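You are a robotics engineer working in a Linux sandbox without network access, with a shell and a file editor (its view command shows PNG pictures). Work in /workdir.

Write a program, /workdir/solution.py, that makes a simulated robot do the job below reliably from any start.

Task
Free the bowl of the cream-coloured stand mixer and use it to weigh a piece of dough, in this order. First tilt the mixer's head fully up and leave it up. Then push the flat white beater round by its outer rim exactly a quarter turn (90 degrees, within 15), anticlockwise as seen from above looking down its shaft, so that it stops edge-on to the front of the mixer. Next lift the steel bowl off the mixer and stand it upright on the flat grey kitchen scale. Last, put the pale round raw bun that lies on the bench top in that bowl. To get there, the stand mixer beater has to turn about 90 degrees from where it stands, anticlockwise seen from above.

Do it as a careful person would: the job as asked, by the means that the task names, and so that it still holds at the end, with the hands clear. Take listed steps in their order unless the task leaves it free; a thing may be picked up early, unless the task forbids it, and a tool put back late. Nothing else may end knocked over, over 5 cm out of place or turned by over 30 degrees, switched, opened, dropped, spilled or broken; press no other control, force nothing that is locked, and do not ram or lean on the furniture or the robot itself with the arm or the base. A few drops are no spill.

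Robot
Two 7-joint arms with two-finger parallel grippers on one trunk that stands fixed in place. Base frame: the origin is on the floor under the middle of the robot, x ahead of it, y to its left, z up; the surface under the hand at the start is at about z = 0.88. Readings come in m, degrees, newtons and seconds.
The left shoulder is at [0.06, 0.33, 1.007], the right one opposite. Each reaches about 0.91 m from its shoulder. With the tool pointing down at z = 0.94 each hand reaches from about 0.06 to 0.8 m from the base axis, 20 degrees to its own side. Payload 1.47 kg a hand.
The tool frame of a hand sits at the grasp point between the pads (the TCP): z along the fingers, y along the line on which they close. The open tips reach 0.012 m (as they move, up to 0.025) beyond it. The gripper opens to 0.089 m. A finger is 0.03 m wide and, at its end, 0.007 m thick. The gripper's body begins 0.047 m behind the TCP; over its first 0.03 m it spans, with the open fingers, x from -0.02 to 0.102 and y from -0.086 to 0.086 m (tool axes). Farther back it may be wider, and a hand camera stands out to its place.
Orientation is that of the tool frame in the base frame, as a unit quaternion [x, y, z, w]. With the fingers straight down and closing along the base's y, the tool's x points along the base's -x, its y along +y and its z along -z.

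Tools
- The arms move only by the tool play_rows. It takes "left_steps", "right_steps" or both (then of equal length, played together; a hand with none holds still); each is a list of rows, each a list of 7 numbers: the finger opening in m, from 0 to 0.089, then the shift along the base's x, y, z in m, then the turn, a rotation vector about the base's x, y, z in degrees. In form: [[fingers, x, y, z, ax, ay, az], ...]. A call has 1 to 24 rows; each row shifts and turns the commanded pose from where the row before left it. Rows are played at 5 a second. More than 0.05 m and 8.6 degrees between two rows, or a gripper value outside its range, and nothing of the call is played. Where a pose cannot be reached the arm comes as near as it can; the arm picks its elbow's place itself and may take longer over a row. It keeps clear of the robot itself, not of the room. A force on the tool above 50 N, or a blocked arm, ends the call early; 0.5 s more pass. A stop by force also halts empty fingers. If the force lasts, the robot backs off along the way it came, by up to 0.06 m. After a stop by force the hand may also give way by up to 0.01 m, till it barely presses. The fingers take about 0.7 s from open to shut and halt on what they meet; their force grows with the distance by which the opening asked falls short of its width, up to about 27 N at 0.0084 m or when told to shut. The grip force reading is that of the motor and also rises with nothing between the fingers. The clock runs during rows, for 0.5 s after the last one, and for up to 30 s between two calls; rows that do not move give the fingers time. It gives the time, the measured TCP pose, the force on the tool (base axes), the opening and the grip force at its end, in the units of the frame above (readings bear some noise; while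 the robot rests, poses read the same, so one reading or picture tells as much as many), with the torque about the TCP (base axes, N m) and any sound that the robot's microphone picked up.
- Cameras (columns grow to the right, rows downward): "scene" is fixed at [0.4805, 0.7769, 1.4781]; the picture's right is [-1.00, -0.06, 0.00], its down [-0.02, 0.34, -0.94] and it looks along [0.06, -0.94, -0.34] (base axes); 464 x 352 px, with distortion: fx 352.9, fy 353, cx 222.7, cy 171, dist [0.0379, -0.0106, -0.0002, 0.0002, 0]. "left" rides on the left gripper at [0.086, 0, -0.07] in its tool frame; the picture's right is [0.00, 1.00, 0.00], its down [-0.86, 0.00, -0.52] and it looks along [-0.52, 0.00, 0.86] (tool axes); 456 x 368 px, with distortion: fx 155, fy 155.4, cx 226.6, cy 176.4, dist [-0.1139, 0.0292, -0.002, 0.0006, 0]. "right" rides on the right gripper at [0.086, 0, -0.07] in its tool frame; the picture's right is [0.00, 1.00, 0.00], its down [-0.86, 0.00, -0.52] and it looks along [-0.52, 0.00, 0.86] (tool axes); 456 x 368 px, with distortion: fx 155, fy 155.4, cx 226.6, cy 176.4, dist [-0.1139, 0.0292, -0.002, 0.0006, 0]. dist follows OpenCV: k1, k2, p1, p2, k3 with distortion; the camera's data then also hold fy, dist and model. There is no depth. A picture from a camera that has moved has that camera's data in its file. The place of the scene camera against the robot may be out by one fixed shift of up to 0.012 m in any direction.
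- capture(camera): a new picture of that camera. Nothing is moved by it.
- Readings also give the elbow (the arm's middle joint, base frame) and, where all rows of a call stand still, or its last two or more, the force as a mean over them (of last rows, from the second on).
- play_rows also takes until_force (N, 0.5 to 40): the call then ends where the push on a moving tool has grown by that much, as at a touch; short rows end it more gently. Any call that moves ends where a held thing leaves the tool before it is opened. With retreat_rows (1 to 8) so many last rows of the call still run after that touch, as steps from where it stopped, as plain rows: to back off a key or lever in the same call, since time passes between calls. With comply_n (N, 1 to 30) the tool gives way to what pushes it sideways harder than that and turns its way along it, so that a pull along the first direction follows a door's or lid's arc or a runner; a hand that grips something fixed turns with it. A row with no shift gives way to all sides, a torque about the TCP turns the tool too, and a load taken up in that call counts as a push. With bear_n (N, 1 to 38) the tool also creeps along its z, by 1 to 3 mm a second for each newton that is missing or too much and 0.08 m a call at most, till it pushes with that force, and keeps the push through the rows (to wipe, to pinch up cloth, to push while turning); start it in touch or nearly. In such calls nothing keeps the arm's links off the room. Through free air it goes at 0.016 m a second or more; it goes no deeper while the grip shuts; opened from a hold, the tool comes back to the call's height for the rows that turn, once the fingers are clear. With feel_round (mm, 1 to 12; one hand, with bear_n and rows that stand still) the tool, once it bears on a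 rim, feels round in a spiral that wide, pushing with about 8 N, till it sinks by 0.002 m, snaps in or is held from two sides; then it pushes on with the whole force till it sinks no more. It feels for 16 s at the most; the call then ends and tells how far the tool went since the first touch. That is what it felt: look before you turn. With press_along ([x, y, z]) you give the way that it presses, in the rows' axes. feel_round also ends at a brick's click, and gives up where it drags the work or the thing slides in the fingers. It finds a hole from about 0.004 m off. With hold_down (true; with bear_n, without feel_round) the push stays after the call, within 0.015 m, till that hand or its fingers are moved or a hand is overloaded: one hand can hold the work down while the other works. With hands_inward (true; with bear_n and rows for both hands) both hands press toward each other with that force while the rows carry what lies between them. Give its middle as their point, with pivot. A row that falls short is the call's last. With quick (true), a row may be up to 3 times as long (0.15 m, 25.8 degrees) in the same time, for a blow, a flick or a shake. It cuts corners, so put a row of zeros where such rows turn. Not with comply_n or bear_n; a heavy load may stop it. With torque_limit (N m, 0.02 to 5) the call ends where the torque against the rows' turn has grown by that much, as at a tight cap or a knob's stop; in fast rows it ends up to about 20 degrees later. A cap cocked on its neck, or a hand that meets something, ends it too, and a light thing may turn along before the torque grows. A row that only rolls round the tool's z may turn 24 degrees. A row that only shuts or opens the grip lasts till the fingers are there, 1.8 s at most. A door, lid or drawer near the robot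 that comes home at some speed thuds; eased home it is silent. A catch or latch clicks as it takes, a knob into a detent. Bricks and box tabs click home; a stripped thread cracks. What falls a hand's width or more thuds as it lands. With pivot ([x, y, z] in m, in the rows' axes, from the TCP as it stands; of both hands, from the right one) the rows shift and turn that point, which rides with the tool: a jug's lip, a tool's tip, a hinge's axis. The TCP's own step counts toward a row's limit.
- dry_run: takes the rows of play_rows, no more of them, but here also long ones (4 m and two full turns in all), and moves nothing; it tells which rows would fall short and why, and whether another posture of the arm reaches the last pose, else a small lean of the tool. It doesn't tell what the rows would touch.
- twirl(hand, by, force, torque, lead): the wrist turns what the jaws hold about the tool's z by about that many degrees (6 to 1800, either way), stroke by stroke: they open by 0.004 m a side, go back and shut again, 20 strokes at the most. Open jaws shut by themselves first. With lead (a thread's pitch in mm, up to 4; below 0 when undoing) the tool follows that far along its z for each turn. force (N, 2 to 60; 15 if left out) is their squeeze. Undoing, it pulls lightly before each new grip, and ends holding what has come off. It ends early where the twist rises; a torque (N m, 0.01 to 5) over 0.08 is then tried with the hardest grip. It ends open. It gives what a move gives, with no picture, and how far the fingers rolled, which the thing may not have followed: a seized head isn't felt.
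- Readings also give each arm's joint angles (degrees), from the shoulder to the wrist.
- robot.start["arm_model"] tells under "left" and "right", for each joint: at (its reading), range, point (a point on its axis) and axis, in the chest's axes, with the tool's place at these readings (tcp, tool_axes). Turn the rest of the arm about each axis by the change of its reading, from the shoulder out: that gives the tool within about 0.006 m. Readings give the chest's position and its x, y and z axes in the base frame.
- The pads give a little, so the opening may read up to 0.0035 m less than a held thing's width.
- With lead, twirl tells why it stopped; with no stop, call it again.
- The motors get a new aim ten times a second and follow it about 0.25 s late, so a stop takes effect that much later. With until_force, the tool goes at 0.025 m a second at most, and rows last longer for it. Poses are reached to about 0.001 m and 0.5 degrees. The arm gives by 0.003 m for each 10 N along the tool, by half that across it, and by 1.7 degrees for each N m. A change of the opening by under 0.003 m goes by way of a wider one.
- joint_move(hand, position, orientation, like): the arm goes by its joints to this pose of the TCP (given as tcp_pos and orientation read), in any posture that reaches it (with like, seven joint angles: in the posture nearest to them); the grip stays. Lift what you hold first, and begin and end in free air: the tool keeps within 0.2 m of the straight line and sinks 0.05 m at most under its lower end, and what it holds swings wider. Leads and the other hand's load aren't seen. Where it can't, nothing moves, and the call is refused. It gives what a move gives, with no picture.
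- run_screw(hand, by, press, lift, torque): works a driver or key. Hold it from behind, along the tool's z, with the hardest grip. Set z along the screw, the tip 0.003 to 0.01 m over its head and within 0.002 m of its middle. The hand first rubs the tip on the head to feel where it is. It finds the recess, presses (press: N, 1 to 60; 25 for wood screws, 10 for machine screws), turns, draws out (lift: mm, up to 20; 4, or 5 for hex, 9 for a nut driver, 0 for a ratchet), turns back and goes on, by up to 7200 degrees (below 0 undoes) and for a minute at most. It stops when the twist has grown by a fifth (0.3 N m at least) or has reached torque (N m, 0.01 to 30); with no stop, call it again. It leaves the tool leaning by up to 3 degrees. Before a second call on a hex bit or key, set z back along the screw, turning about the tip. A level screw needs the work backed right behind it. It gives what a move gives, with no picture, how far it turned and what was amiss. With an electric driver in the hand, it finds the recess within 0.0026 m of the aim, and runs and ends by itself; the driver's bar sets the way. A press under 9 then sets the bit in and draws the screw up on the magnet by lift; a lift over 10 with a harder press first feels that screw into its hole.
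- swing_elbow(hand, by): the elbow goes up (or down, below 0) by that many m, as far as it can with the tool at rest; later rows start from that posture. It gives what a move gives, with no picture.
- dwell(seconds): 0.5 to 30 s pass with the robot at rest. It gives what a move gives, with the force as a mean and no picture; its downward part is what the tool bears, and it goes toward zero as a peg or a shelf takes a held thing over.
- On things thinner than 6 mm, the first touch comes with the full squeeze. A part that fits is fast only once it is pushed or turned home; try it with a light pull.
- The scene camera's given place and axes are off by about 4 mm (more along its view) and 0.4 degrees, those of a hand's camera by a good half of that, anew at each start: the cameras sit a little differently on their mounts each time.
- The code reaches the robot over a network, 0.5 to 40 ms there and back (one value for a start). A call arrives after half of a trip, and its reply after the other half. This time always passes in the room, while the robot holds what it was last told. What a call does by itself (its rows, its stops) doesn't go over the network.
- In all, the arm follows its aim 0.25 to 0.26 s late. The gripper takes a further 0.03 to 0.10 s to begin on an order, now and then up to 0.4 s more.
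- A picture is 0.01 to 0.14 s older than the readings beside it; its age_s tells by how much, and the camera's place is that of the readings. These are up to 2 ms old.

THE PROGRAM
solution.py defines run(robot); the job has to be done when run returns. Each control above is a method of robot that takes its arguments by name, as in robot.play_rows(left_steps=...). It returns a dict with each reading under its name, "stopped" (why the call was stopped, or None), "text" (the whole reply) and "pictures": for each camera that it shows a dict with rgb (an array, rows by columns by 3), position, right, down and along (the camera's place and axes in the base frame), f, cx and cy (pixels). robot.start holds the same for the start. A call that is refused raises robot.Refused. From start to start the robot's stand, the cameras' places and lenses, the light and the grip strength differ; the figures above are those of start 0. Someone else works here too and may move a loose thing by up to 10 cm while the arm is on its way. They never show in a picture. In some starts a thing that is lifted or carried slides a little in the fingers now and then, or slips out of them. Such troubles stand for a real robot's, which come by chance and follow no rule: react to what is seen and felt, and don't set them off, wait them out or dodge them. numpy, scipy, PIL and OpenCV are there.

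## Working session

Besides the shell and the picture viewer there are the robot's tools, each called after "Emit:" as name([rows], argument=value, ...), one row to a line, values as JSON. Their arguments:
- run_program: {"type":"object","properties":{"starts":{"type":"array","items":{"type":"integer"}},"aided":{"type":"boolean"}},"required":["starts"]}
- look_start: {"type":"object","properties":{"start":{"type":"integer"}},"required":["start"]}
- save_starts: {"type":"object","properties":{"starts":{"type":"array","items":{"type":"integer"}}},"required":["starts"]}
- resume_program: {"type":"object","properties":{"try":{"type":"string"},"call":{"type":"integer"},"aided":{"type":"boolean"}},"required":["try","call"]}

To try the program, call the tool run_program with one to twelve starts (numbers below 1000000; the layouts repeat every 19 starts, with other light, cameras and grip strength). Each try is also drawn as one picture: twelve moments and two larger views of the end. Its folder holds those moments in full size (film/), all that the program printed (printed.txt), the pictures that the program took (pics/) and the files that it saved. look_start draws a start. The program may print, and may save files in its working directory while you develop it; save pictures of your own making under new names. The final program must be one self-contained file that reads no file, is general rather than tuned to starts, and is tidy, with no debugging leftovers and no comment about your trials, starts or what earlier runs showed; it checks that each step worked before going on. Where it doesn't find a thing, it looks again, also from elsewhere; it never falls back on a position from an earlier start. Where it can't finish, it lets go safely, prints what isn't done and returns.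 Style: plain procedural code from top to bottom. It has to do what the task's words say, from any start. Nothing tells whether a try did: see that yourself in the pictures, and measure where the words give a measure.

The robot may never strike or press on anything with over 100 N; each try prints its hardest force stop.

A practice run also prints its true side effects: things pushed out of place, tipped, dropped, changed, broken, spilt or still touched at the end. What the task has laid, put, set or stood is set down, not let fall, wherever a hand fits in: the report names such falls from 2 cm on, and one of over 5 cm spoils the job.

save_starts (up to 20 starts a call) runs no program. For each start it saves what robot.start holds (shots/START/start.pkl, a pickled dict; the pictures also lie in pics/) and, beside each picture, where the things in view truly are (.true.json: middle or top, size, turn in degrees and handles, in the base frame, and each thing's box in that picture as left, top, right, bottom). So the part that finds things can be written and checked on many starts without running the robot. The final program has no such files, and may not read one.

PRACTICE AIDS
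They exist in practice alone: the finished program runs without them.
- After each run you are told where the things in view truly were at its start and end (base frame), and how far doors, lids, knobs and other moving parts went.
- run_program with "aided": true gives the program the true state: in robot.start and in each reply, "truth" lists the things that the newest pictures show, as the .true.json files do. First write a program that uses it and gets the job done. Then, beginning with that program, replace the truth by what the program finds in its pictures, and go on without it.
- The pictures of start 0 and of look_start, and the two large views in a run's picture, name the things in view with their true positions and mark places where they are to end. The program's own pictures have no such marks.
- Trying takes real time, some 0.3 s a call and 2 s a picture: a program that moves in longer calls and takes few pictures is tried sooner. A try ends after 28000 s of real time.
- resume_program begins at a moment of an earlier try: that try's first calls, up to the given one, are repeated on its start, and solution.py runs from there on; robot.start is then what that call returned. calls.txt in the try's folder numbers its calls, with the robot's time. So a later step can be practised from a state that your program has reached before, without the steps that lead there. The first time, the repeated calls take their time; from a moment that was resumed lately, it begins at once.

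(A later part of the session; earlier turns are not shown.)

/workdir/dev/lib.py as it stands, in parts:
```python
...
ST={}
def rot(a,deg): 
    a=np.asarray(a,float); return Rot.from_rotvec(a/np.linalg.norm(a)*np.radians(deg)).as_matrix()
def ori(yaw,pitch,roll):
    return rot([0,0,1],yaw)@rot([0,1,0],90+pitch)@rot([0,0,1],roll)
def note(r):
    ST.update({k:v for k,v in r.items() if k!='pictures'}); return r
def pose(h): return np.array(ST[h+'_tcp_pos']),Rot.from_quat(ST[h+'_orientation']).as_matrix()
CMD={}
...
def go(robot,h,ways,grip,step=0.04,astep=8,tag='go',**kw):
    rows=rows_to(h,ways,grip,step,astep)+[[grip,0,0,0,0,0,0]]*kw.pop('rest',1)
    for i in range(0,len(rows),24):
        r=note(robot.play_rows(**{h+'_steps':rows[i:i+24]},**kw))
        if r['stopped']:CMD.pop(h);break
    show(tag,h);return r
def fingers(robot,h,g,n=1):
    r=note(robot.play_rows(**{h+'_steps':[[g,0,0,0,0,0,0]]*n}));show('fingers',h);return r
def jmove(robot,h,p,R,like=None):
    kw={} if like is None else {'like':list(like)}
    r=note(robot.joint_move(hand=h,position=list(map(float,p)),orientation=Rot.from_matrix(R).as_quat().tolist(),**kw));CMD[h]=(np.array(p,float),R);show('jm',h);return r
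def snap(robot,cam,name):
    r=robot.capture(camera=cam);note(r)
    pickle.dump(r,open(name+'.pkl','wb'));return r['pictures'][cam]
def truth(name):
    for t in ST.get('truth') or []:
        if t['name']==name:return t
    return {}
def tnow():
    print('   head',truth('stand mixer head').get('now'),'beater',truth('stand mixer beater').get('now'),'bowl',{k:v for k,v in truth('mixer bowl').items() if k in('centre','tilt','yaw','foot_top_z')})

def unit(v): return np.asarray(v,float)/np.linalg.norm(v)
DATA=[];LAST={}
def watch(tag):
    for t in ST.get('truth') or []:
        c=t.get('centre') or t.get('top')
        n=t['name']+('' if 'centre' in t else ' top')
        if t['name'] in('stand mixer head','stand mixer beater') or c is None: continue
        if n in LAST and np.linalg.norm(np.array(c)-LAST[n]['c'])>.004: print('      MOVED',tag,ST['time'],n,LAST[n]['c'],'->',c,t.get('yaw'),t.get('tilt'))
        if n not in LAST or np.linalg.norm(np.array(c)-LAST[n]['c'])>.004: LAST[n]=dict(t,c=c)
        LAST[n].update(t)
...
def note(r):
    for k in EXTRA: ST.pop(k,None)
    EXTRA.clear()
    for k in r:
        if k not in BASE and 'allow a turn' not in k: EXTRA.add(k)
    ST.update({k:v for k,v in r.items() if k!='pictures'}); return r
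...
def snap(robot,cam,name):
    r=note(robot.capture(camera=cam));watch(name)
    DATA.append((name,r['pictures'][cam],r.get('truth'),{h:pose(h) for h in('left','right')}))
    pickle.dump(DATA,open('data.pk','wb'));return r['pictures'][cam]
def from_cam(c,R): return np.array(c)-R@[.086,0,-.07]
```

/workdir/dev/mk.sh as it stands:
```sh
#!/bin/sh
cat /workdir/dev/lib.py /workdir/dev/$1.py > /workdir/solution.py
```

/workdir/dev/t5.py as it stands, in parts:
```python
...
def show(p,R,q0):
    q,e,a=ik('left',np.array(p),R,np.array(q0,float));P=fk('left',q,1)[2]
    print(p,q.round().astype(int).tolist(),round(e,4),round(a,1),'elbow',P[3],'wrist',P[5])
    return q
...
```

```bash
cd /workdir/dev; cat > a2.py <<'EOF'
def tr(name):
    return LAST[name]
def run(robot):
    note(robot.start);watch('start')
    for c in('left','right','scene'):DATA.append(('start_'+c,robot.start['pictures'][c],robot.start['truth'],None))
    rs=np.random.RandomState(int(robot.start['pictures']['left']['rgb'].sum())%100000)
    L='left';Rr='right'
    R=ori(0,15,-90)
    go(robot,L,[([.44,.27,1.26],R)],.089);snap(robot,L,'m0')
    H=truth('stand mixer head');piv=np.array(H['pivot']);h=np.array(H['handles'][0])
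    go(robot,L,[(from_cam(h+[-.19,.04,.08],R),R)],.089);snap(robot,L,'h0')
    R=ori(0,5,-90);go(robot,L,[(from_cam(h+[-.17,.03,-.02],R),R)],.089);snap(robot,L,'h1')
    go(robot,L,[(h-.08*R[:,2],R)],.04);snap(robot,L,'h2')
    H=truth('stand mixer head');piv=np.array(H['pivot']);h=np.array(H['handles'][0])
    e=rs.uniform(-1,1,3)*.003;print('err',e)
    def A(th):
        R=ori(0,5-th*0.3,-90);return e+piv+rot([0,1,0],th)@(h-piv)-0.013*R[:,2],R
    go(robot,L,[A(0)],.04,step=.02,until_force=8);fingers(robot,L,0);fingers(robot,L,0,2)
    def ft(th):
        F=np.array(ST['left_mean force']);t=rot([0,1,0],th+10.5)
        print('    tang %.1f rad %.1f lat %.1f'%(F@t[:,2],-F@t[:,0],F[1]),'head',truth('stand mixer head').get('now'),truth('stand mixer head').get('pivot'))
    def arc(ths,**kw):
        rows=[]
        for t0,t1 in zip(ths,ths[1:]):
            (p0,R0),(p1,R1)=A(t0),A(t1)
            rows.append([0,*map(float,p1-p0),*map(float,Rot.from_matrix(R1@R0.T).as_rotvec(degrees=True))])
        note(robot.play_rows(left_steps=rows,**kw));CMD.pop(L,None);show('arc',L);print('   z',pose(L)[1][:,2],'vs',A(ths[-1])[1][:,2],'dp',pose(L)[0]-A(ths[-1])[0]+e)
        note(robot.dwell(seconds=.5));ST['left_mean force']=ST['left_ft_force'];ft(ths[-1])
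    arc(np.arange(0,22.1,1),comply_n=3)
    arc(np.arange(22,45.1,1),comply_n=3)
    arc(np.arange(45,54.1,.4),comply_n=3,until_force=9)
    fingers(robot,L,0.02,2);tnow()
    p,R=pose(L);go(robot,L,[(p-0.06*R[:,2],R)],.02,step=.02);tnow()
    Rh=rot([0,1,0],50);o=piv+Rh@(np.array([-.205,0,-.044]));a=Rh@[0,0,1];f=Rh@[-1,0,0];l=np.array([0,1.,0])
    mid=o-.07*a
    R=ori(-10,-15,-90);u=R[:,2]
    go(robot,L,[(mid+[-.23,.1,.12],ori(0,5,-90))],.089);snap(robot,L,'b0')
    jmove(robot,L,mid+[-.23,.1,.07],R,[0,-15,20,150,10,-60,-93]);snap(robot,L,'b1')
    v0=(from_cam(mid+[-.19,-.05,.05],R),R);v1=(from_cam(mid+[-.2,.03,-.04],R),R)
    go(robot,L,[v0],.089);snap(robot,L,'b2')
    go(robot,L,[v1],.089);snap(robot,L,'b3')
    def P(phi):
        c,s=np.cos(np.radians(phi)),np.sin(np.radians(phi))
        w=c*l+s*f;n=-s*l+c*f;m=unit(n-(n@u)*u)
        off=.0045+.015*abs(m@R[:,0])+.009*abs(m@R[:,1])
        return o-.085*a+.055*w-m*off-u*.008,R
    p,R=P(-25)
    go(robot,L,[(p-.07*u+[0,0,.015],R)],0)
    go(robot,L,[(p,R)],0,step=.015,until_force=5)
    go(robot,L,[P(t) for t in np.linspace(-20,87.5,22)],0,step=.01,rest=2,tag='push');tnow()
    p,R=P(87.5)
    go(robot,L,[(p+[0,.015,0],R),(p+[-.1,.015,0],R)],0,step=.02);tnow()
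    go(robot,L,[v1],.089);snap(robot,L,'b4')
    go(robot,L,[v0],.089);snap(robot,L,'b5');tnow()
    go(robot,L,[(mid+[-.23,.1,.07],R)],.089)
    c=np.array([h[0]+.096,h[1],1.071])
    R=ori(0,65,0)
    jmove(robot,L,c+[-.25,.1,.12],R,[95,-50,-45,110,-55,90,-125]);snap(robot,L,'w0')
    go(robot,L,[(from_cam(c+[-.2,-.02,.15],R),R)],.089);snap(robot,L,'w1')
    go(robot,L,[(from_cam(c+[-.19,.1,.12],R),R)],.089);snap(robot,L,'w2')
    go(robot,Rr,[([.44,-.06,1.17],ori(0,90,0))],.089);snap(robot,Rr,'s0')
    go(robot,Rr,[([.42,-.22,1.15],ori(0,90,0))],.089);snap(robot,Rr,'s1')
    B=tr('mixer bowl');c=np.array(B['centre'])+[0,.018,0];c[2]=1.071
    g=c+[0,.096,-.025]
    go(robot,L,[(g+[-.015,0,.06],R)],.03);snap(robot,L,'w3')
    go(robot,L,[(g,R)],.03,step=.015,until_force=5)
    fingers(robot,L,0);fingers(robot,L,0,2);tnow()
    go(robot,L,[(g+[0,0,.03],R)],0,step=.005,rest=3,tag='lift');tnow();snap(robot,L,'w4')
    go(robot,L,[(g+[-.15,0,.03],R)],0,step=.015,rest=3,tag='out');tnow()
    snap(robot,Rr,'s3')
    def pan(): return np.array(tr('kitchen scale pan top')['top'])
    t=pan()+[0,.096,.151-.025]
    go(robot,L,[(t+[0,0,.03],R)],0,step=.015,rest=3,tag='over');tnow()
    snap(robot,Rr,'s4');snap(robot,L,'w5')
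    t=pan()+[0,.096,.151-.025]
    go(robot,L,[(t+[0,0,.025],R)],0,step=.015,rest=3,tag='over2');tnow()
    go(robot,L,[(t+[0,0,-.01],R)],0,step=.002,rest=0,until_force=6,tag='down');tnow()
    fingers(robot,L,.03,3);tnow()
    p=pose(L)[0]
    go(robot,L,[(p+[-.02,0,.08],R),([.35,.33,1.23],R)],.03,step=.025);tnow()
    snap(robot,Rr,'s5');snap(robot,L,'s6')
    bc=np.array([t[0],t[1]-.096,1.049])
    R=ori(0,90,0);go(robot,Rr,[(from_cam(bc+[-.06,-.04,.19],R),R)],.089);snap(robot,Rr,'s7')
    b=np.array(tr('raw bun')['c'])
    R=ori(-20,95,0)
    go(robot,Rr,[([b[0],b[1]-.02,1.13],R)],.089);snap(robot,Rr,'u0')
    b=np.array(tr('raw bun')['centre'])
    go(robot,Rr,[(b+[0,0,.08],R)],.089,step=.025);snap(robot,Rr,'u1')
    b=np.array(tr('raw bun')['centre'])
    go(robot,Rr,[(b+[0,0,.06],R),(b+[0,0,.002],R)],.089,step=.015,until_force=5);snap(robot,Rr,'u2')
    fingers(robot,Rr,.054,3)
    go(robot,Rr,[(b+[0,0,.03],R)],.054,step=.015,rest=3,tag='blift');snap(robot,Rr,'u3')
    go(robot,Rr,[([b[0],b[1],1.1],R)],.054,step=.025,rest=3,tag='bup')
    R=ori(-35,95,0)
    go(robot,Rr,[([bc[0],bc[1],1.1],R)],.054,step=.025,rest=3,tag='bover');snap(robot,Rr,'u4')
    R=ori(-35,105,0)
    go(robot,Rr,[([bc[0],bc[1],1.02],R),([bc[0],bc[1],.934],R)],.054,step=.01,rest=3,until_force=3,tag='bdown');snap(robot,Rr,'u5');tnow()
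    fingers(robot,Rr,.077,3)
    go(robot,Rr,[([bc[0],bc[1],1.02],R),([bc[0],bc[1],1.1],ori(-35,95,0))],.077,step=.015)
    R=ori(0,90,0);go(robot,Rr,[(from_cam(bc+[-.05,-.04,.19],R),R)],.089);snap(robot,Rr,'u6');tnow()
EOF
./mk.sh a2
```

```text
(no output)
```

Emit:
run_program(starts=[1,8], aided=true)

```text
start 1: the program ran to its end; ended at 131 s after 85 calls; force stops 0; side effects: none; picture: runs/010_start1/film.png
truly, at the start (base frame, m): stand mixer head middle [0.881, 0.14, 1.166], turned to -0.0 degrees (shut 0.0, open 50.0); stand mixer beater middle [0.8, 0.14, 1.011], turned to 0.0 degrees (shut 0.0, open 180.0); mixer bowl middle [0.8, 0.122, 0.996], turned -90.0 degrees; kitchen scale pan top [0.508, 0.01, 0.898], turned -90.0 degrees; raw bun middle [0.5, -0.2, 0.904]; kitchen scale tare button middle [0.404, -0.045, 0.899], slid to -0.0 (shut 0.0, open 0.002)
truly, at the end (base frame, m): stand mixer head middle [0.966, 0.14, 1.242], turned to 50.0 degrees (shut 0.0, open 50.0); stand mixer beater middle [0.796, 0.14, 1.204], turned to -4.5 degrees (shut 0.0, open 180.0); mixer bowl middle [0.512, -0.008, 0.973], turned -88.0 degrees; raw bun middle [0.504, 0.013, 0.928]; mixer bowl top [0.512, 0.011, 0.904], turned -88.0 degrees; kitchen scale middle [0.49, 0.01, 0.889], turned -90.0 degrees; kitchen scale tare button middle [0.404, -0.045, 0.899], slid to -0.0 (shut 0.0, open 0.002); small baking tray middle [0.745, -0.18, 0.893], turned -92.0 degrees; microwave power dial middle [0.745, 0.392, 1.074], turned to 180.0 degrees (shut 0.0, open 180.0); tea towel middle [0.561, 0.51, 0.881], its own corners [[0.377, 0.649, 0.881], [0.375, 0.386, 0.881], [0.737, 0.377, 0.881], [0.74, 0.64, 0.881]], 100% lying open
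truly, parts that move: stand mixer head turns from 0 (shut) to 50 (open) degrees: -0 at the start, -0 to 50 on the way, 50 at the end; stand mixer beater turns from 0 (shut) to 180 (open) degrees: 0 at the start, -5 to 0 on the way, -4.5 at the end; kitchen scale tare button slides from 0 (shut) to 2 (open) mm: -0 at the start, -0 to -0 on the way, -0 at the end; microwave power dial turns from 0 (shut) to 180 (open) degrees: 180 at the start, 180 to 180 on the way, 180 at the end; microwave timer dial turns from 0 (shut) to 300 (open) degrees: 0 at the start, 0 to 0 on the way, 0 at the end; microwave door turns from 0 (shut) to 100 (open) degrees: 0 at the start, 0 to 0 on the way, 0 at the end; stand mixer speed dial turns from 0 (shut) to 120 (open) degrees: 0 at the start, 0 to 0 on the way, 0 at the end; top steel cabinet drawer slides from 0 (shut) to 475 (open) mm: 0 at the start, 0 to 0 on the way, 0 at the end
8, 108, -156]  {}
go t 102.7 p [ 0.501 -0.22   1.13 ] F [0.7, -0.3, 0.0] T [0.05, 0.0, 0.04] op 0.0889 0.1 q [57, 1, -45, 89, 3, 95, -148]  {}
go t 104.7 p [ 0.5   -0.199  0.984] F [0.2, 0.5, 0.5] T [0.03, -0.02, 0.01] op 0.0889 0.1 q [57, 1, -42, 113, 4, 71, -146]  {}
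go t 108.6 p [ 0.501 -0.2    0.906] F [-0.3, -0.2, 1.0] T [-0.02, 0.01, 0.02] op 0.0889 0.0 q [60, 7, -46, 121, 9, 59, -151]  {}
fingers t 110.2 p [ 0.501 -0.2    0.906] F [-0.4, 0.5, 2.6] T [0.02, 0.01, -0.02] op 0.0551 3.1 q [60, 7, -46, 121, 9, 59, -151]  {'left_mean force': [-0.29, 0.05, 0.01], 'right_mean force': [0.08, -0.12, 0.93]}
blift t 111.7 p [ 0.5   -0.199  0.934] F [0.1, -0.3, -1.0] T [-0.02, -0.02, 0.02] op 0.0549 2.1 q [60, 4, -45, 118, 7, 63, -149]  {'left_mean force': [-0.19, -0.4, 0.06], 'right_mean force': [-0.18, -0.06, -0.31]}
      MOVED blift 111.7 raw bun [0.5, -0.2, 0.904] -> [0.5, -0.199, 0.93] None None
bup t 114.3 p [ 0.5 -0.2  1.1] F [1.2, 0.5, -0.5] T [-0.03, 0.01, -0.02] op 0.0549 1.5 q [58, 0, -43, 94, 3, 90, -145]  {'left_mean force': [-0.2, 0.15, -0.05], 'right_mean force': [-0.24, 0.03, -0.41]}
      MOVED bup 114.3 raw bun [0.5, -0.199, 0.93] -> [0.5, -0.2, 1.095] None None
bover t 117.2 p [0.508 0.009 1.102] F [-0.4, -0.6, -1.1] T [-0.02, -0.01, 0.03] op 0.0549 1.6 q [61, 25, -38, 67, 20, 96, -118]  {'left_mean force': [0.07, -0.07, 0.02], 'right_mean force': [-0.09, 0.16, -0.43]}
      MOVED bover 117.2 raw bun [0.5, -0.2, 1.095] -> [0.508, 0.01, 1.097] None None
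bdown t 125.1 p [0.509 0.011 0.934] F [-0.1, -0.2, -1.0] T [0.02, 0.04, -0.02] op 0.0549 1.6 q [59, 28, -35, 89, 30, 77, -128]  {'left_mean force': [-0.14, -0.05, -0.06], 'right_mean force': [-0.01, 0.11, -0.23]}
      MOVED bdown 125.1 raw bun [0.508, 0.01, 1.097] -> [0.507, 0.012, 0.93] None None
   head 50.0 beater -4.5 bowl {'centre': [0.512, -0.008, 0.973], 'yaw': -88.0, 'tilt': 0, 'foot_top_z': [0.898, 1.048]}
fingers t 126.5 p [0.509 0.011 0.934] F [-0.7, 0.2, 0.8] T [0.03, 0.02, 0.0] op 0.0767 0.0 q [59, 28, -35, 89, 30, 77, -128]  {'left_mean force': [-0.09, 0.04, 0.03], 'right_mean force': [-0.43, -0.16, -0.05]}
go t 129.6 p [0.508 0.01  1.099] F [1.2, 0.0, 0.3] T [-0.02, -0.02, -0.02] op 0.0767 0.1 q [63, 24, -40, 68, 20, 95, -118]  {}
go t 131.4 p [ 0.542 -0.031  1.168] F [-0.3, 0.3, -0.2] T [-0.01, 0.03, -0.02] op 0.0887 0.0 q [48, 31, -33, 43, 17, 109, -156]  {}
   head 50.0 beater -4.5 bowl {'centre': [0.512, -0.008, 0.973], 'yaw': -88.0, 'tilt': 0, 'foot_top_z': [0.898, 1.048]}

start 8: the program ran to its end; ended at 108 s after 84 calls; force stops 3, the hardest at 52 N; side effects: none; picture: runs/010_start8/film.png
truly, at the start (base frame, m): stand mixer head middle [0.831, 0.19, 1.166], turned to -0.0 degrees (shut 0.0, open 50.0); stand mixer beater middle [0.75, 0.19, 1.011], turned to 0.0 degrees (shut 0.0, open 180.0); mixer bowl middle [0.75, 0.172, 0.996], turned -90.0 degrees; kitchen scale pan top [0.458, 0.06, 0.898], turned -90.0 degrees; raw bun middle [0.45, -0.15, 0.904]; microwave power dial middle [0.695, 0.442, 1.074], turned to 180.0 degrees (shut 0.0, open 180.0); kitchen scale middle [0.44, 0.06, 0.889], turned -90.0 degrees
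truly, at the end (base frame, m): stand mixer head middle [0.875, 0.182, 1.2], turned to 17.2 degrees (shut 0.0, open 50.0); stand mixer beater middle [0.753, 0.181, 1.077], turned to 0.0 degrees (shut 0.0, open 180.0); mixer bowl middle [0.774, 0.163, 0.996], turned -90.0 degrees; kitchen scale pan top [0.458, 0.06, 0.898], turned -90.0 degrees; raw bun middle [0.453, 0.061, 0.922]; kitchen scale middle [0.44, 0.06, 0.889], turned -90.0 degrees; kitchen scale tare button middle [0.354, 0.005, 0.899], slid to -0.0 (shut 0.0, open 0.002); small baking tray middle [0.695, -0.13, 0.893], turned -92.0 degrees; microwave power dial middle [0.695, 0.442, 1.074], turned to 180.0 degrees (shut 0.0, open 180.0); microwave timer dial middle [0.695, 0.442, 0.977], turned to 0.0 degrees (shut 0.0, open 300.0); tea towel middle [0.511, 0.56, 0.881], its own corners [[0.327, 0.699, 0.881], [0.325, 0.436, 0.881], [0.687, 0.427, 0.881], [0.69, 0.69, 0.881]], 100% lying open
truly, parts that move: stand mixer head turns from 0 (shut) to 50 (open) degrees: -0 at the start, -0 to 17.5 on the way, 17.2 at the end; stand mixer beater turns from 0 (shut) to 180 (open) degrees: 0 at the start, 0 to 0 on the way, 0 at the end; microwave power dial turns from 0 (shut) to 180 (open) degrees: 180 at the start, 180 to 180 on the way, 180 at the end; microwave timer dial turns from 0 (shut) to 300 (open) degrees: 0 at the start, 0 to 0 on the way, 0 at the end; stand mixer speed dial turns from 0 (shut) to 120 (open) degrees: 0 at the start, 0 to 0 on the way, 0 at the end; microwave door turns from 0 (shut) to 100 (open) degrees: 0 at the start, 0 to 0 on the way, 0 at the end; kitchen scale tare button slides from 0 (shut) to 2 (open) mm: -0 at the start, -0 to -0 on the way, -0 at the end; top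 steel cabinet drawer slides from 0 (shut) to 475 (open) mm: 0 at the start, 0 to 0 on the way, 0 at the end
[ 0.451 -0.15   0.906] F [0.0, 0.0, 1.5] T [-0.01, -0.01, -0.02] op 0.0551 3.3 q [61, -1, -37, 127, 3, 57, -139]  {'left_mean force': [-0.04, -0.02, -0.11], 'right_mean force': [-0.06, 0.16, 0.86], 'stops so far': '3, the hardest at 52 N'}
blift t 88.8 p [ 0.452 -0.15   0.934] F [0.1, 0.3, 0.4] T [0.0, 0.03, -0.03] op 0.0546 2.2 q [60, -3, -37, 125, 2, 62, -137]  {'left_mean force': [0.12, 0.18, 0.11], 'right_mean force': [0.0, -0.26, -0.72], 'stops so far': '3, the hardest at 52 N'}
      MOVED blift 88.8 raw bun [0.45, -0.15, 0.904] -> [0.452, -0.15, 0.93] None None
bup t 91.4 p [ 0.45  -0.15   1.102] F [0.8, -0.8, -0.3] T [-0.01, 0.0, -0.01] op 0.0546 1.6 q [64, -8, -38, 101, -1, 89, -133]  {'left_mean force': [0.22, -0.26, 0.05], 'right_mean force': [-0.16, -0.09, -0.63], 'stops so far': '3, the hardest at 52 N'}
      MOVED bup 91.4 raw bun [0.452, -0.15, 0.93] -> [0.45, -0.15, 1.097] None None
bover t 94.3 p [0.459 0.06  1.099] F [0.0, -0.3, -1.5] T [0.01, 0.0, 0.0] op 0.0546 1.6 q [67, 22, -35, 70, 17, 94, -110]  {'left_mean force': [-0.06, -0.06, -0.13], 'right_mean force': [0.1, 0.43, -0.7], 'stops so far': '3, the hardest at 52 N'}
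      MOVED bover 94.3 raw bun [0.45, -0.15, 1.097] -> [0.458, 0.06, 1.095] None None
bdown t 102.1 p [0.459 0.059 0.933] F [0.6, -0.2, -0.7] T [0.03, 0.02, 0.01] op 0.0546 1.7 q [64, 24, -31, 94, 28, 72, -120]  {'left_mean force': [-0.08, -0.25, -0.12], 'right_mean force': [0.23, -0.16, -0.51], 'stops so far': '3, the hardest at 52 N'}
      MOVED bdown 102.1 raw bun [0.458, 0.06, 1.095] -> [0.458, 0.06, 0.929] None None
   head 17.2 beater 0.0 bowl {'centre': [0.774, 0.163, 0.996], 'yaw': -90.0, 'tilt': 0, 'foot_top_z': [0.92, 1.071]}
fingers t 103.4 p [0.459 0.059 0.933] F [0.8, -1.0, -0.5] T [0.01, -0.02, 0.01] op 0.0771 0.1 q [64, 24, -31, 94, 28, 72, -120]  {'left_mean force': [-0.06, 0.12, 0.01], 'right_mean force': [-0.12, -0.2, -0.24], 'stops so far': '3, the hardest at 52 N'}
      MOVED fingers 103.4 raw bun [0.458, 0.06, 0.929] -> [0.453, 0.061, 0.922] None None
go t 106.5 p [0.459 0.058 1.1  ] F [-0.7, -1.1, -0.2] T [0.02, -0.01, 0.02] op 0.0771 0.0 q [66, 21, -33, 71, 16, 93, -109]  {'stops so far': '3, the hardest at 52 N'}
go t 108.2 p [0.495 0.018 1.168] F [-0.5, -0.4, 0.4] T [-0.02, 0.0, -0.03] op 0.0886 0.0 q [54, 26, -28, 50, 13, 106, -147]  {'stops so far': '3, the hardest at 52 N'}
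   head 17.2 beater 0.0 bowl {'centre': [0.774, 0.163, 0.996], 'yaw': -90.0, 'tilt': 0, 'foot_top_z': [0.92, 1.071]}
```

```bash
cd /workdir; for s in 1 8; do echo == $s; head -48 runs/010_start$s/printed.txt | cut -c1-420; done
```

```text
== 1
go t 3.5 p [0.44  0.27  1.261] F [-0.9, 0.0, 0.5] T [-0.03, -0.02, 0.0] op 0.0887 0.2 q [49, -64, -20, 146, -78, 43, -27]  {}
go t 5.1 p [0.581 0.266 1.233] F [0.4, -0.3, -0.1] T [-0.01, 0.02, 0.0] op 0.0887 0.2 q [56, -36, -41, 129, -96, 26, -11]  {}
go t 6.5 p [0.603 0.258 1.143] F [-0.5, -0.3, -0.4] T [0.01, 0.01, 0.0] op 0.0887 0.0 q [68, -33, -53, 136, -143, 34, 33]  {}
go t 8.8 p [0.624 0.142 1.176] F [-0.3, -0.7, 0.5] T [0.02, 0.02, 0.0] op 0.0398 0.0 q [75, -16, -47, 124, -126, 37, 31]  {}
err [ 0.0023 -0.0005  0.0017]
go t 12.3 p [0.694 0.14  1.173] F [-1.0, 0.1, 0.1] T [0.0, 0.01, -0.03] op 0.0398 0.0 q [72, 6, -55, 107, -129, 21, 47]  {}
fingers t 13.5 p [0.694 0.139 1.17 ] F [0.3, 0.8, -2.5] T [-0.09, 0.05, -0.27] op 0.0108 22.8 q [72, 6, -55, 107, -128, 21, 47]  {'left_mean force': [0.23, 0.12, -0.88], 'right_mean force': [0.23, -0.2, -0.18]}
fingers t 14.4 p [0.695 0.14  1.171] F [-0.1, -0.6, -2.0] T [-0.02, 0.06, 0.36] op 0.0108 22.8 q [72, 6, -55, 107, -129, 21, 47]  {'left_mean force': [0.23, 0.08, -2.14], 'right_mean force': [0.21, 0.22, -0.19]}
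arc t 19.4 p [0.738 0.141 1.278] F [-3.0, 2.2, -5.6] T [0.07, 0.19, -0.09] op 0.0108 22.6 q [56, 15, -49, 84, -139, 5, 59]  {}
      MOVED arc 19.4 stand mixer speed dial [0.955, 0.067, 1.168] -> [0.98, 0.067, 1.183] None None
   z [ 0.9958 -0.0891  0.0224] vs [0.9996 0.     0.0279] dp [0.0036 0.0006 0.0019]
    tang -6.2 rad -2.2 lat 1.7 head 22.6 [1.005, 0.14, 1.112]
arc t 24.9 p [0.807 0.14  1.353] F [-1.6, 1.3, -8.5] T [0.3, 0.26, -0.17] op 0.0108 22.5 q [39, 42, -67, 46, -97, -17, 49]  {'left hand out of reach, approached as far as the arm can': 'row 20 (row 20: the arm is stretched; short by 0.004 m and 0.0 degrees)'}
      MOVED arc 24.9 stand mixer speed dial [0.98, 0.067, 1.183] -> [1.005, 0.067, 1.187] None None
   z [ 0.9878 -0.1015  0.1181] vs [0.989  0.     0.1478] dp [-0.0123  0.0005 -0.0098]
    tang -3.6 rad -6.8 lat 1.6 head 42.0 [1.005, 0.14, 1.112]
arc t 30.8 p [0.842 0.14  1.376] F [-2.6, 0.6, -6.0] T [0.07, 0.03, 0.09] op 0.0108 23.0 q [20, 41, -24, 43, -61, -1, -16] stopped in row 22 (left hand): the force on the tool changed by as much as was asked; the commanded pose now lies on the row's line, as far along as the tool got {'stopped in row 22 (left hand)': "the force on the tool changed by as much as was asked; the commanded pose now lies on the row's line
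      MOVED arc 30.8 stand mixer speed dial [1.005, 0.067, 1.187] -> [1.016, 0.067, 1.186] None None
   z [ 0.9852 -0.0783  0.1521] vs [0.9812 0.     0.1932] dp [-0.0174  0.0001 -0.0095]
    tang -3.8 rad -4.2 lat 0.0 head 50.0 [1.005, 0.14, 1.112]
fingers t 33.7 p [0.843 0.139 1.376] F [0.0, 1.1, 0.6] T [-0.01, -0.02, -0.06] op 0.0197 0.0 q [20, 41, -24, 43, -60, -1, -16]  {'left_mean force': [-0.12, 0.02, -0.67], 'right_mean force': [0.1, 0.07, -0.05]}
   head 50.0 beater 0.0 bowl {'centre': [0.8, 0.122, 0.996], 'yaw': -90.0, 'tilt': 0, 'foot_top_z': [0.92, 1.071]}
go t 35.4 p [0.782 0.143 1.368] F [-0.5, 0.1, 0.3] T [-0.05, -0.02, 0.01] op 0.0197 0.0 q [42, 31, -52, 54, -127, -6, 60]  {}
   head 50.0 beater 0.0 bowl {'centre': [0.8, 0.122, 0.996], 'yaw': -90.0, 'tilt': 0, 'foot_top_z': [0.92, 1.071]}
go t 37.7 p [0.556 0.24  1.314] F [-0.8, -0.3, 0.8] T [-0.01, 0.04, 0.07] op 0.0889 0.0 q [150, 29, -153, 108, -147, -13, 70]  {}
jm t 43.2 p [0.556 0.24  1.265] F [0.5, 0.5, -0.6] T [0.01, 0.01, 0.03] op 0.0889 0.1 q [51, -39, -34, 136, -167, 32, 56]  {}
go t 44.8 p [0.679 0.161 1.262] F [0.5, -0.9, -0.1] T [0.0, 0.0, 0.0] op 0.0889 0.0 q [63, -5, -45, 112, -168, 34, 74]  {}
go t 47.4 p [0.67  0.225 1.196] F [-0.5, -0.2, 0.4] T [0.0, -0.01, 0.01] op 0.0889 0.1 q [110, -83, -73, 125, -175, 47, 0]  {'left hand out of reach, approached as far as the arm can': 'row 4 (row 4: joint 5 at its end (1 is at the shoulder); short by 0.028 m and 1.0 degrees)'}
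resync
go t 49.4 p [0.676 0.223 1.189] F [0.2, -0.5, 1.0] T [-0.03, 0.01, -0.02] op 0.0 16.5 q [111, -82, -74, 124, -176, 47, 1]  {'left hand out of reach, approached as far as the arm can': 'row 1 (row 1: joint 5 at its end (1 is at the shoulder); short by 0.029 m and 1.0 degrees)'}
resync
go t 50.4 p [0.685 0.22  1.186] F [-0.2, 1.3, -0.3] T [-0.05, -0.04, -0.06] op 0.0 16.5 q [112, -79, -75, 123, -176, 46, 4]  {'left hand out of reach, approached as far as the arm can': 'row 1 (row 1: joint 5 at its end (1 is at the shoulder); short by 0.004 m and 1.0 degrees)'}
resync
push t 53.9 p [0.681 0.183 1.208] F [0.4, 0.3, -0.3] T [0.0, -0.01, 0.01] op 0.0 16.8 q [115, -72, -74, 121, -171, 50, 7]  {'left_mean force': [-0.01, -0.04, 0.03], 'right_mean force': [-0.21, -0.4, -0.09]}
   head 50.0 beater 0.0 bowl {'centre': [0.8, 0.122, 0.996], 'yaw': -90.0, 'tilt': 0, 'foot_top_z': [0.92, 1.071]}
resync
go t 56.2 p [0.634 0.177 1.226] F [0.5, -0.6, -0.3] T [0.03, 0.0, 0.0] op 0.0 17.2 q [110, -72, -69, 130, -169, 54, 6]  {}
   head 50.0 beater 0.0 bowl {'centre': [0.8, 0.122, 0.996], 'yaw': -90.0, 'tilt': 0, 'foot_top_z': [0.92, 1.071]}
go t 57.3 p [0.656 0.221 1.192] F [0.3, 0.0, 0.1] T [0.01, -0.03, 0.0] op 0.0888 0.1 q [106, -74, -74, 128, -175, 48, 11]  {'left hand out of reach, approached as far as the arm can': 'row 3 (row 3: joint 5 at its end (1 is at the shoulder); short by 0.03 m and 0.0 degrees)'}
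resync
go t 58.7 p [0.677 0.162 1.264] F [0.4, 0.5, -0.2] T [0.01, -0.01, 0.0] op 0.0888 0.1 q [118, -66, -71, 117, -165, 50, 6]  {}
   head 50.0 beater 0.0 bowl {'centre': [0.8, 0.122, 0.996], 'yaw': -90.0, 'tilt': 0, 'foot_top_z': [0.92, 1.071]}
go t 60.5 p [0.555 0.24  1.264] F [-0.7, 1.0, 0.4] T [0.02, -0.02, 0.0] op 0.0888 0.1 q [90, -75, -56, 141, -157, 48, 3]  {}
jm t 63.9 p [0.55  0.24  1.192] F [0.1, 0.8, 0.3] T [0.0, 0.0, 0.03] op 0.0888 0.2 q [103, -41, -56, 99, -52, 86, -136]  {}
go t 65.8 p [0.707 0.121 1.195] F [0.5, 0.2, -0.1] T [-0.02, 0.03, 0.05] op 0.0888 0.1 q [176, -44, -108, 40, -62, 94, -146]  {}
go t 67.4 p [0.718 0.239 1.164] F [0.0, 0.0, 0.3] T [-0.02, -0.01, 0.05] op 0.0888 0.1 q [146, -44, -96, 63, -59, 84, -148]  {}
go t 69.9 p [ 0.439 -0.062  1.171] F [0.0, 0.8, 0.1] T [0.04, -0.02, 0.04] op 0.0889 0.0 q [66, 1, -32, 82, 1, 97, -145]  {}
go t 71.7 p [ 0.42  -0.22   1.149] F [-0.1, -0.3, 0.0] T [0.01, -0.02, 0.0] op 0.0889 0.1 q [63, -22, -35, 104, -13, 94, -150]  {}
== 8
go t 2.4 p [0.394 0.295 1.246] F [0.3, 0.8, 0.1] T [-0.04, 0.0, -0.02] op 0.0892 0.0 q [-122, -79, 14, 124, 89, 143, 175]  {'left hand out of reach, approached as far as the arm can': 'row 9 (row 9: joint 7 at its end (1 is at the shoulder); short by 0.009 m and 8.0 degrees)'}
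resync
go t 3.1 p [0.393 0.295 1.246] F [-0.2, 0.4, -0.4] T [-0.01, 0.0, 0.0] op 0.0892 0.1 q [-122, -79, 14, 123, 89, 143, 175]  {'left hand out of reach, approached as far as the arm can': 'row 1 (row 1: joint 7 at its end (1 is at the shoulder); short by 0.023 m and 8.0 degrees)'}
resync
go t 3.9 p [0.394 0.296 1.245] F [0.3, -0.2, -1.0] T [0.0, 0.0, 0.01] op 0.0892 0.0 q [-122, -79, 14, 124, 89, 143, 175]  {'left hand out of reach, approached as far as the arm can': 'row 1 (row 1: joint 7 at its end (1 is at the shoulder); short by 0.025 m and 8.0 degrees)'}
resync
go t 5.1 p [0.394 0.296 1.245] F [0.2, 0.6, 0.2] T [-0.02, -0.01, -0.01] op 0.04 0.0 q [-122, -79, 14, 124, 89, 143, 175]  {'left hand out of reach, approached as far as the arm can': 'row 1 (row 1: joint 7 at its end (1 is at the shoulder); short by 0.031 m and 8.0 degrees)'}
err [0.0028 0.0014 0.002 ]
resync
go t 5.8 p [0.396 0.295 1.244] F [0.3, 0.0, -0.5] T [-0.02, -0.01, -0.04] op 0.04 0.0 q [-122, -79, 14, 124, 89, 143, 175]  {'left hand out of reach, approached as far as the arm can': 'row 1 (row 1: joint 7 at its end (1 is at the shoulder); short by 0.017 m and 4.0 degrees)'}
fingers t 7.3 p [0.396 0.295 1.244] F [0.5, -0.5, 0.2] T [-0.01, -0.04, 0.0] op 0.0 17.3 q [-122, -79, 14, 124, 89, 143, 175]  {'left_mean force': [0.14, -0.14, 0.01], 'right_mean force': [0.03, -0.18, 0.13]}
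fingers t 8.2 p [0.396 0.295 1.244] F [0.8, -0.2, -0.7] T [0.01, -0.02, -0.01] op 0.0 16.7 q [-122, -79, 14, 124, 89, 143, 175]  {'left_mean force': [-0.32, -0.02, -0.06], 'right_mean force': [0.06, 0.11, 0.0]}
arc t 8.9 p [0.397 0.296 1.246] F [-0.4, -0.6, -0.6] T [-0.03, 0.0, 0.0] op 0.0 16.5 q [-122, -79, 14, 123, 89, 142, 175]  {'left hand out of reach, approached as far as the arm can': 'row 1 (row 1: joint 7 at its end (1 is at the shoulder); short by 0.001 m and 0.0 degrees)'}
   z [ 0.6614 -0.2616 -0.7029] vs [0.9996 0.     0.0279] dp [-0.2873  0.1055 -0.0308]
    tang 0.5 rad 0.2 lat 0.3 head -0.0 [0.955, 0.19, 1.112]
arc t 10.7 p [0.397 0.296 1.245] F [-0.4, -0.1, 1.0] T [0.02, -0.01, -0.01] op 0.0 16.8 q [-124, -80, 14, 123, 91, 145, 175]  {'left hand out of reach, approached as far as the arm can': 'row 1 (row 1: joint 7 at its end (1 is at the shoulder); short by 0.005 m and 0.0 degrees)'}
   z [ 0.6614 -0.2616 -0.7029] vs [0.989  0.     0.1478] dp [-0.3723  0.1055 -0.1171]
    tang 0.1 rad 0.1 lat 0.6 head -0.0 [0.955, 0.19, 1.112]
arc t 12.4 p [0.398 0.296 1.244] F [-0.3, -0.9, -0.8] T [-0.02, 0.03, -0.01] op 0.0 17.0 q [-124, -80, 14, 123, 91, 145, 175]  {'left hand out of reach, approached as far as the arm can': 'row 1 (row 1: joint 7 at its end (1 is at the shoulder); short by 0.002 m and 0.0 degrees)'}
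   z [ 0.6614 -0.2616 -0.7029] vs [0.9812 0.     0.1932] dp [-0.4118  0.1056 -0.1419]
    tang 0.1 rad -0.7 lat -0.4 head -0.0 [0.955, 0.19, 1.112]
fingers t 14.6 p [0.398 0.296 1.244] F [-0.4, -0.8, -0.5] T [0.0, 0.02, 0.0] op 0.0199 0.2 q [-124, -80, 14, 123, 91, 145, 175]  {'left_mean force': [0.08, -0.07, 0.25], 'right_mean force': [-0.03, 0.21, 0.02]}
   head -0.0 beater 0.0 bowl {'centre': [0.75, 0.172, 0.996], 'yaw': -90.0, 'tilt': 0, 'foot_top_z': [0.92, 1.071]}
go t 16.1 p [0.358 0.311 1.288] F [0.1, -0.6, -0.6] T [0.01, -0.02, 0.04] op 0.0199 0.2 q [-125, -70, 10, 116, 85, 148, 172]  {}
   head -0.0 beater 0.0 bowl {'centre': [0.75, 0.172, 0.996], 'yaw': -90.0, 'tilt': 0, 'foot_top_z': [0.92, 1.071]}
go t 17.5 p [0.364 0.31  1.289] F [0.5, -0.6, -0.3] T [-0.04, 0.01, 0.0] op 0.0886 0.2 q [-127, -72, 9, 117, 89, 149, 175]  {'left hand out of reach, approached as far as the arm can': 'row 1 (row 1: joint 7 at its end (1 is at the shoulder); short by 0.015 m and 5.0 degrees)'}
jm t 20.6 p [0.506 0.29  1.266] F [-0.1, 0.0, 0.2] T [-0.01, -0.03, -0.01] op 0.0886 0.0 q [-8, -44, 10, 144, 162, 28, 116]  {}
go t 22.1 p [0.627 0.213 1.264] F [0.2, 0.4, 0.2] T [0.05, 0.05, -0.02] op 0.0886 0.2 q [-46, -27, 51, 124, 175, 33, 116]  {}
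go t 23.7 p [0.616 0.292 1.173] F [-0.2, 0.7, 0.3] T [-0.01, 0.02, 0.0] op 0.0886 0.1 q [-48, -24, 46, 140, 169, 52, 117]  {}
go t 27.2 p [0.665 0.252 1.142] F [-19.1, 10.1, -1.1] T [0.01, -0.04, -0.17] op 0.0001 17.7 q [88, -18, -78, 131, 175, 52, 77]  {}
resync
go t 28.1 p [0.665 0.252 1.141] F [-4.9, 2.1, 0.6] T [-0.02, -0.02, -0.05] op 0.0001 18.0 q [88, -18, -78, 131, 174, 52, 76] stopped in row 1 (left hand): the force on the tool changed by as much as was asked; the commanded pose now lies on the row's line, as far along as the tool got {'stopped in row 1 (left hand)': "the force on the tool changed by as much as was asked; the commanded pose now lies on the row's line
push t 31.6 p [0.712 0.245 1.165] F [0.8, -0.1, 0.4] T [0.01, 0.02, -0.04] op 0.0001 18.0 q [112, -15, -102, 119, 173, 47, 81] stopped in row 15 (left hand): the force on the tool passed its limit at 52 N (the readings are from after the stop); the commanded pose is now the measured one {'heard': 'click', 'stops so far': '1, the hardest at 52 N', 'stopped in row 15 (left hand)': 'the force on the tool passed its limi
      MOVED push 31.6 mixer bowl [0.75, 0.172, 0.996] -> [0.774, 0.163, 0.996] -90.0 0
      MOVED push 31.6 stand mixer [0.82, 0.19, 0.992] -> [0.843, 0.182, 0.992] -90.0 0
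   head 15.4 beater 0.0 bowl {'centre': [0.774, 0.163, 0.996], 'yaw': -90.0, 'tilt': 0, 'foot_top_z': [0.92, 1.071]}
go t 34.2 p [0.585 0.228 1.227] F [-0.8, 0.1, 0.1] T [0.0, -0.01, 0.02] op 0.0001 18.0 q [130, 42, -128, 137, 172, 39, 131]  {'stops so far': '1, the hardest at 52 N'}
   head 17.5 beater 0.0 bowl {'centre': [0.774, 0.163, 0.996], 'yaw': -90.0, 'tilt': 0, 'foot_top_z': [0.92, 1.071]}
go t 35.5 p [0.618 0.292 1.173] F [1.1, 0.0, 1.3] T [0.0, 0.0, 0.01] op 0.0884 0.0 q [121, 30, -124, 140, 169, 53, 125]  {'stops so far': '1, the hardest at 52 N'}
go t 37.0 p [0.627 0.21  1.263] F [0.3, 0.7, 0.2] T [-0.01, 0.02, 0.01] op 0.0884 0.0 q [123, 35, -121, 124, 172, 34, 128]  {'stops so far': '1, the hardest at 52 N'}
      MOVED b5 37.0 stand mixer speed dial [0.905, 0.117, 1.168] -> [0.948, 0.109, 1.18] None None
   head 17.5 beater 0.0 bowl {'centre': [0.774, 0.163, 0.996], 'yaw': -90.0, 'tilt': 0, 'foot_top_z': [0.92, 1.071]}
go t 38.5 p [0.505 0.29  1.264] F [-0.2, -0.5, -0.3] T [-0.01, -0.01, 0.0] op 0.0884 0.1 q [145, 52, -150, 147, 152, 36, 144]  {'stops so far': '1, the hardest at 52 N'}
jm t 45.1 p [0.499 0.29  1.191] F [-0.2, 0.5, 0.3] T [0.03, 0.01, -0.04] op 0.0884 0.1 q [92, -51, -45, 108, -53, 91, -136]  {'stops so far': '1, the hardest at 52 N'}
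go t 46.8 p [0.656 0.168 1.194] F [-0.1, 0.1, 0.0] T [0.0, 0.01, -0.01] op 0.0884 0.1 q [144, -36, -92, 70, -54, 86, -140]  {'stops so far': '1, the hardest at 52 N'}
go t 48.5 p [0.666 0.29  1.165] F [0.1, 0.0, 0.4] T [0.01, -0.01, 0.01] op 0.0884 0.1 q [122, -40, -83, 81, -53, 80, -148]  {'stops so far': '1, the hardest at 52 N'}
go t 51.0 p [ 0.439 -0.06   1.171] F [0.8, 0.5, 0.5] T [0.03, -0.01, 0.02] op 0.0887 0.1 q [66, 2, -32, 82, 1, 97, -145]  {'stops so far': '1, the hardest at 52 N'}
go t 52.7 p [ 0.421 -0.22   1.15 ] F [0.2, 0.3, 0.1] T [0.02, -0.02, 0.0] op 0.0887 0.0 q [64, -22, -35, 104, -13, 95, -150]  {'stops so far': '1, the hardest at 52 N'}
```

```bash
cd /workdir/dev; cat > ikl.py <<'EOF'
from scipy.optimize import least_squares
def fk(m,q):
    R=np.eye(3);t=np.zeros(3)
    for p,a,d in zip(np.array(m['point']),m['axis'],np.array(q)-m['at']):
        r=rot(a,d);t=R@(p-r@p)+t;R=R@r
    return R@m['tcp']+t+ST['chest position'],R@np.array(m['tool_axes']).T
def ik(m,p,R,q0):
    def f(q):
        a,b=fk(m,q);return np.r_[a-p,0.2*Rot.from_matrix(b@R.T).as_rotvec(),1e-4*np.radians(q-q0)]
    return least_squares(f,q0,max_nfev=60).x
EOF
cat > e8.py <<'EOF'
def run(robot):
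    note(robot.start);m=robot.start['arm_model']['left'];L='left'
    def J(p,R,like,exact=True):
        q=ik(m,np.array(p),R,np.array(like,float)) if exact else np.array(like,float)
        print('want',q.round().astype(int).tolist())
        try: r=jmove(robot,L,p,R,q)
        except robot.Refused as e: print('REFUSED',e);return
    J([.42,.26,1.28],ori(0,25,0),[85,-55,-30,130,-80,80,-105])
    J([.45,.27,1.26],ori(0,15,-90),[60,-55,-25,140,-80,45,-25])
    J([.5,.25,1.28],ori(-10,-15,-90),[0,-15,20,150,10,-60,-93])
    J([.55,.25,1.28],ori(-10,-15,-90),[0,-15,20,150,10,-60,-93])
    J([.5,.25,1.28],ori(-10,30,-90),[0,-15,20,130,0,-10,-93])
    J([.5,.25,1.28],ori(-10,10,-90),[0,-15,20,130,0,-30,-93])
    J([.55,.25,1.28],ori(-10,-15,-90),[0,-15,20,150,10,-60,-93])
    J([.55,.25,1.22],ori(-10,-15,-90),[0,-15,20,150,10,-60,-93])
    J([.5,.25,1.2],ori(0,65,0),[95,-50,-45,110,-55,90,-125])
    J([.55,.25,1.22],ori(-10,-15,-90),[0,-15,20,150,10,-60,-93])
    J([.5,.25,1.2],ori(0,65,0),[95,-50,-45,110,-55,90,-125])
    J([.42,.26,1.28],ori(0,25,0),[85,-55,-30,130,-80,80,-105])
    print(ST['text'])
    print(robot.dry_run(left_steps=[[.05,.6,0,0,0,0,0]]))
    print(robot.dry_run(left_steps=[[.05,.06,0,0,0,0,0]]))
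EOF
cat lib.py ikl.py e8.py > ../solution.py
```

```text
(no output)
```

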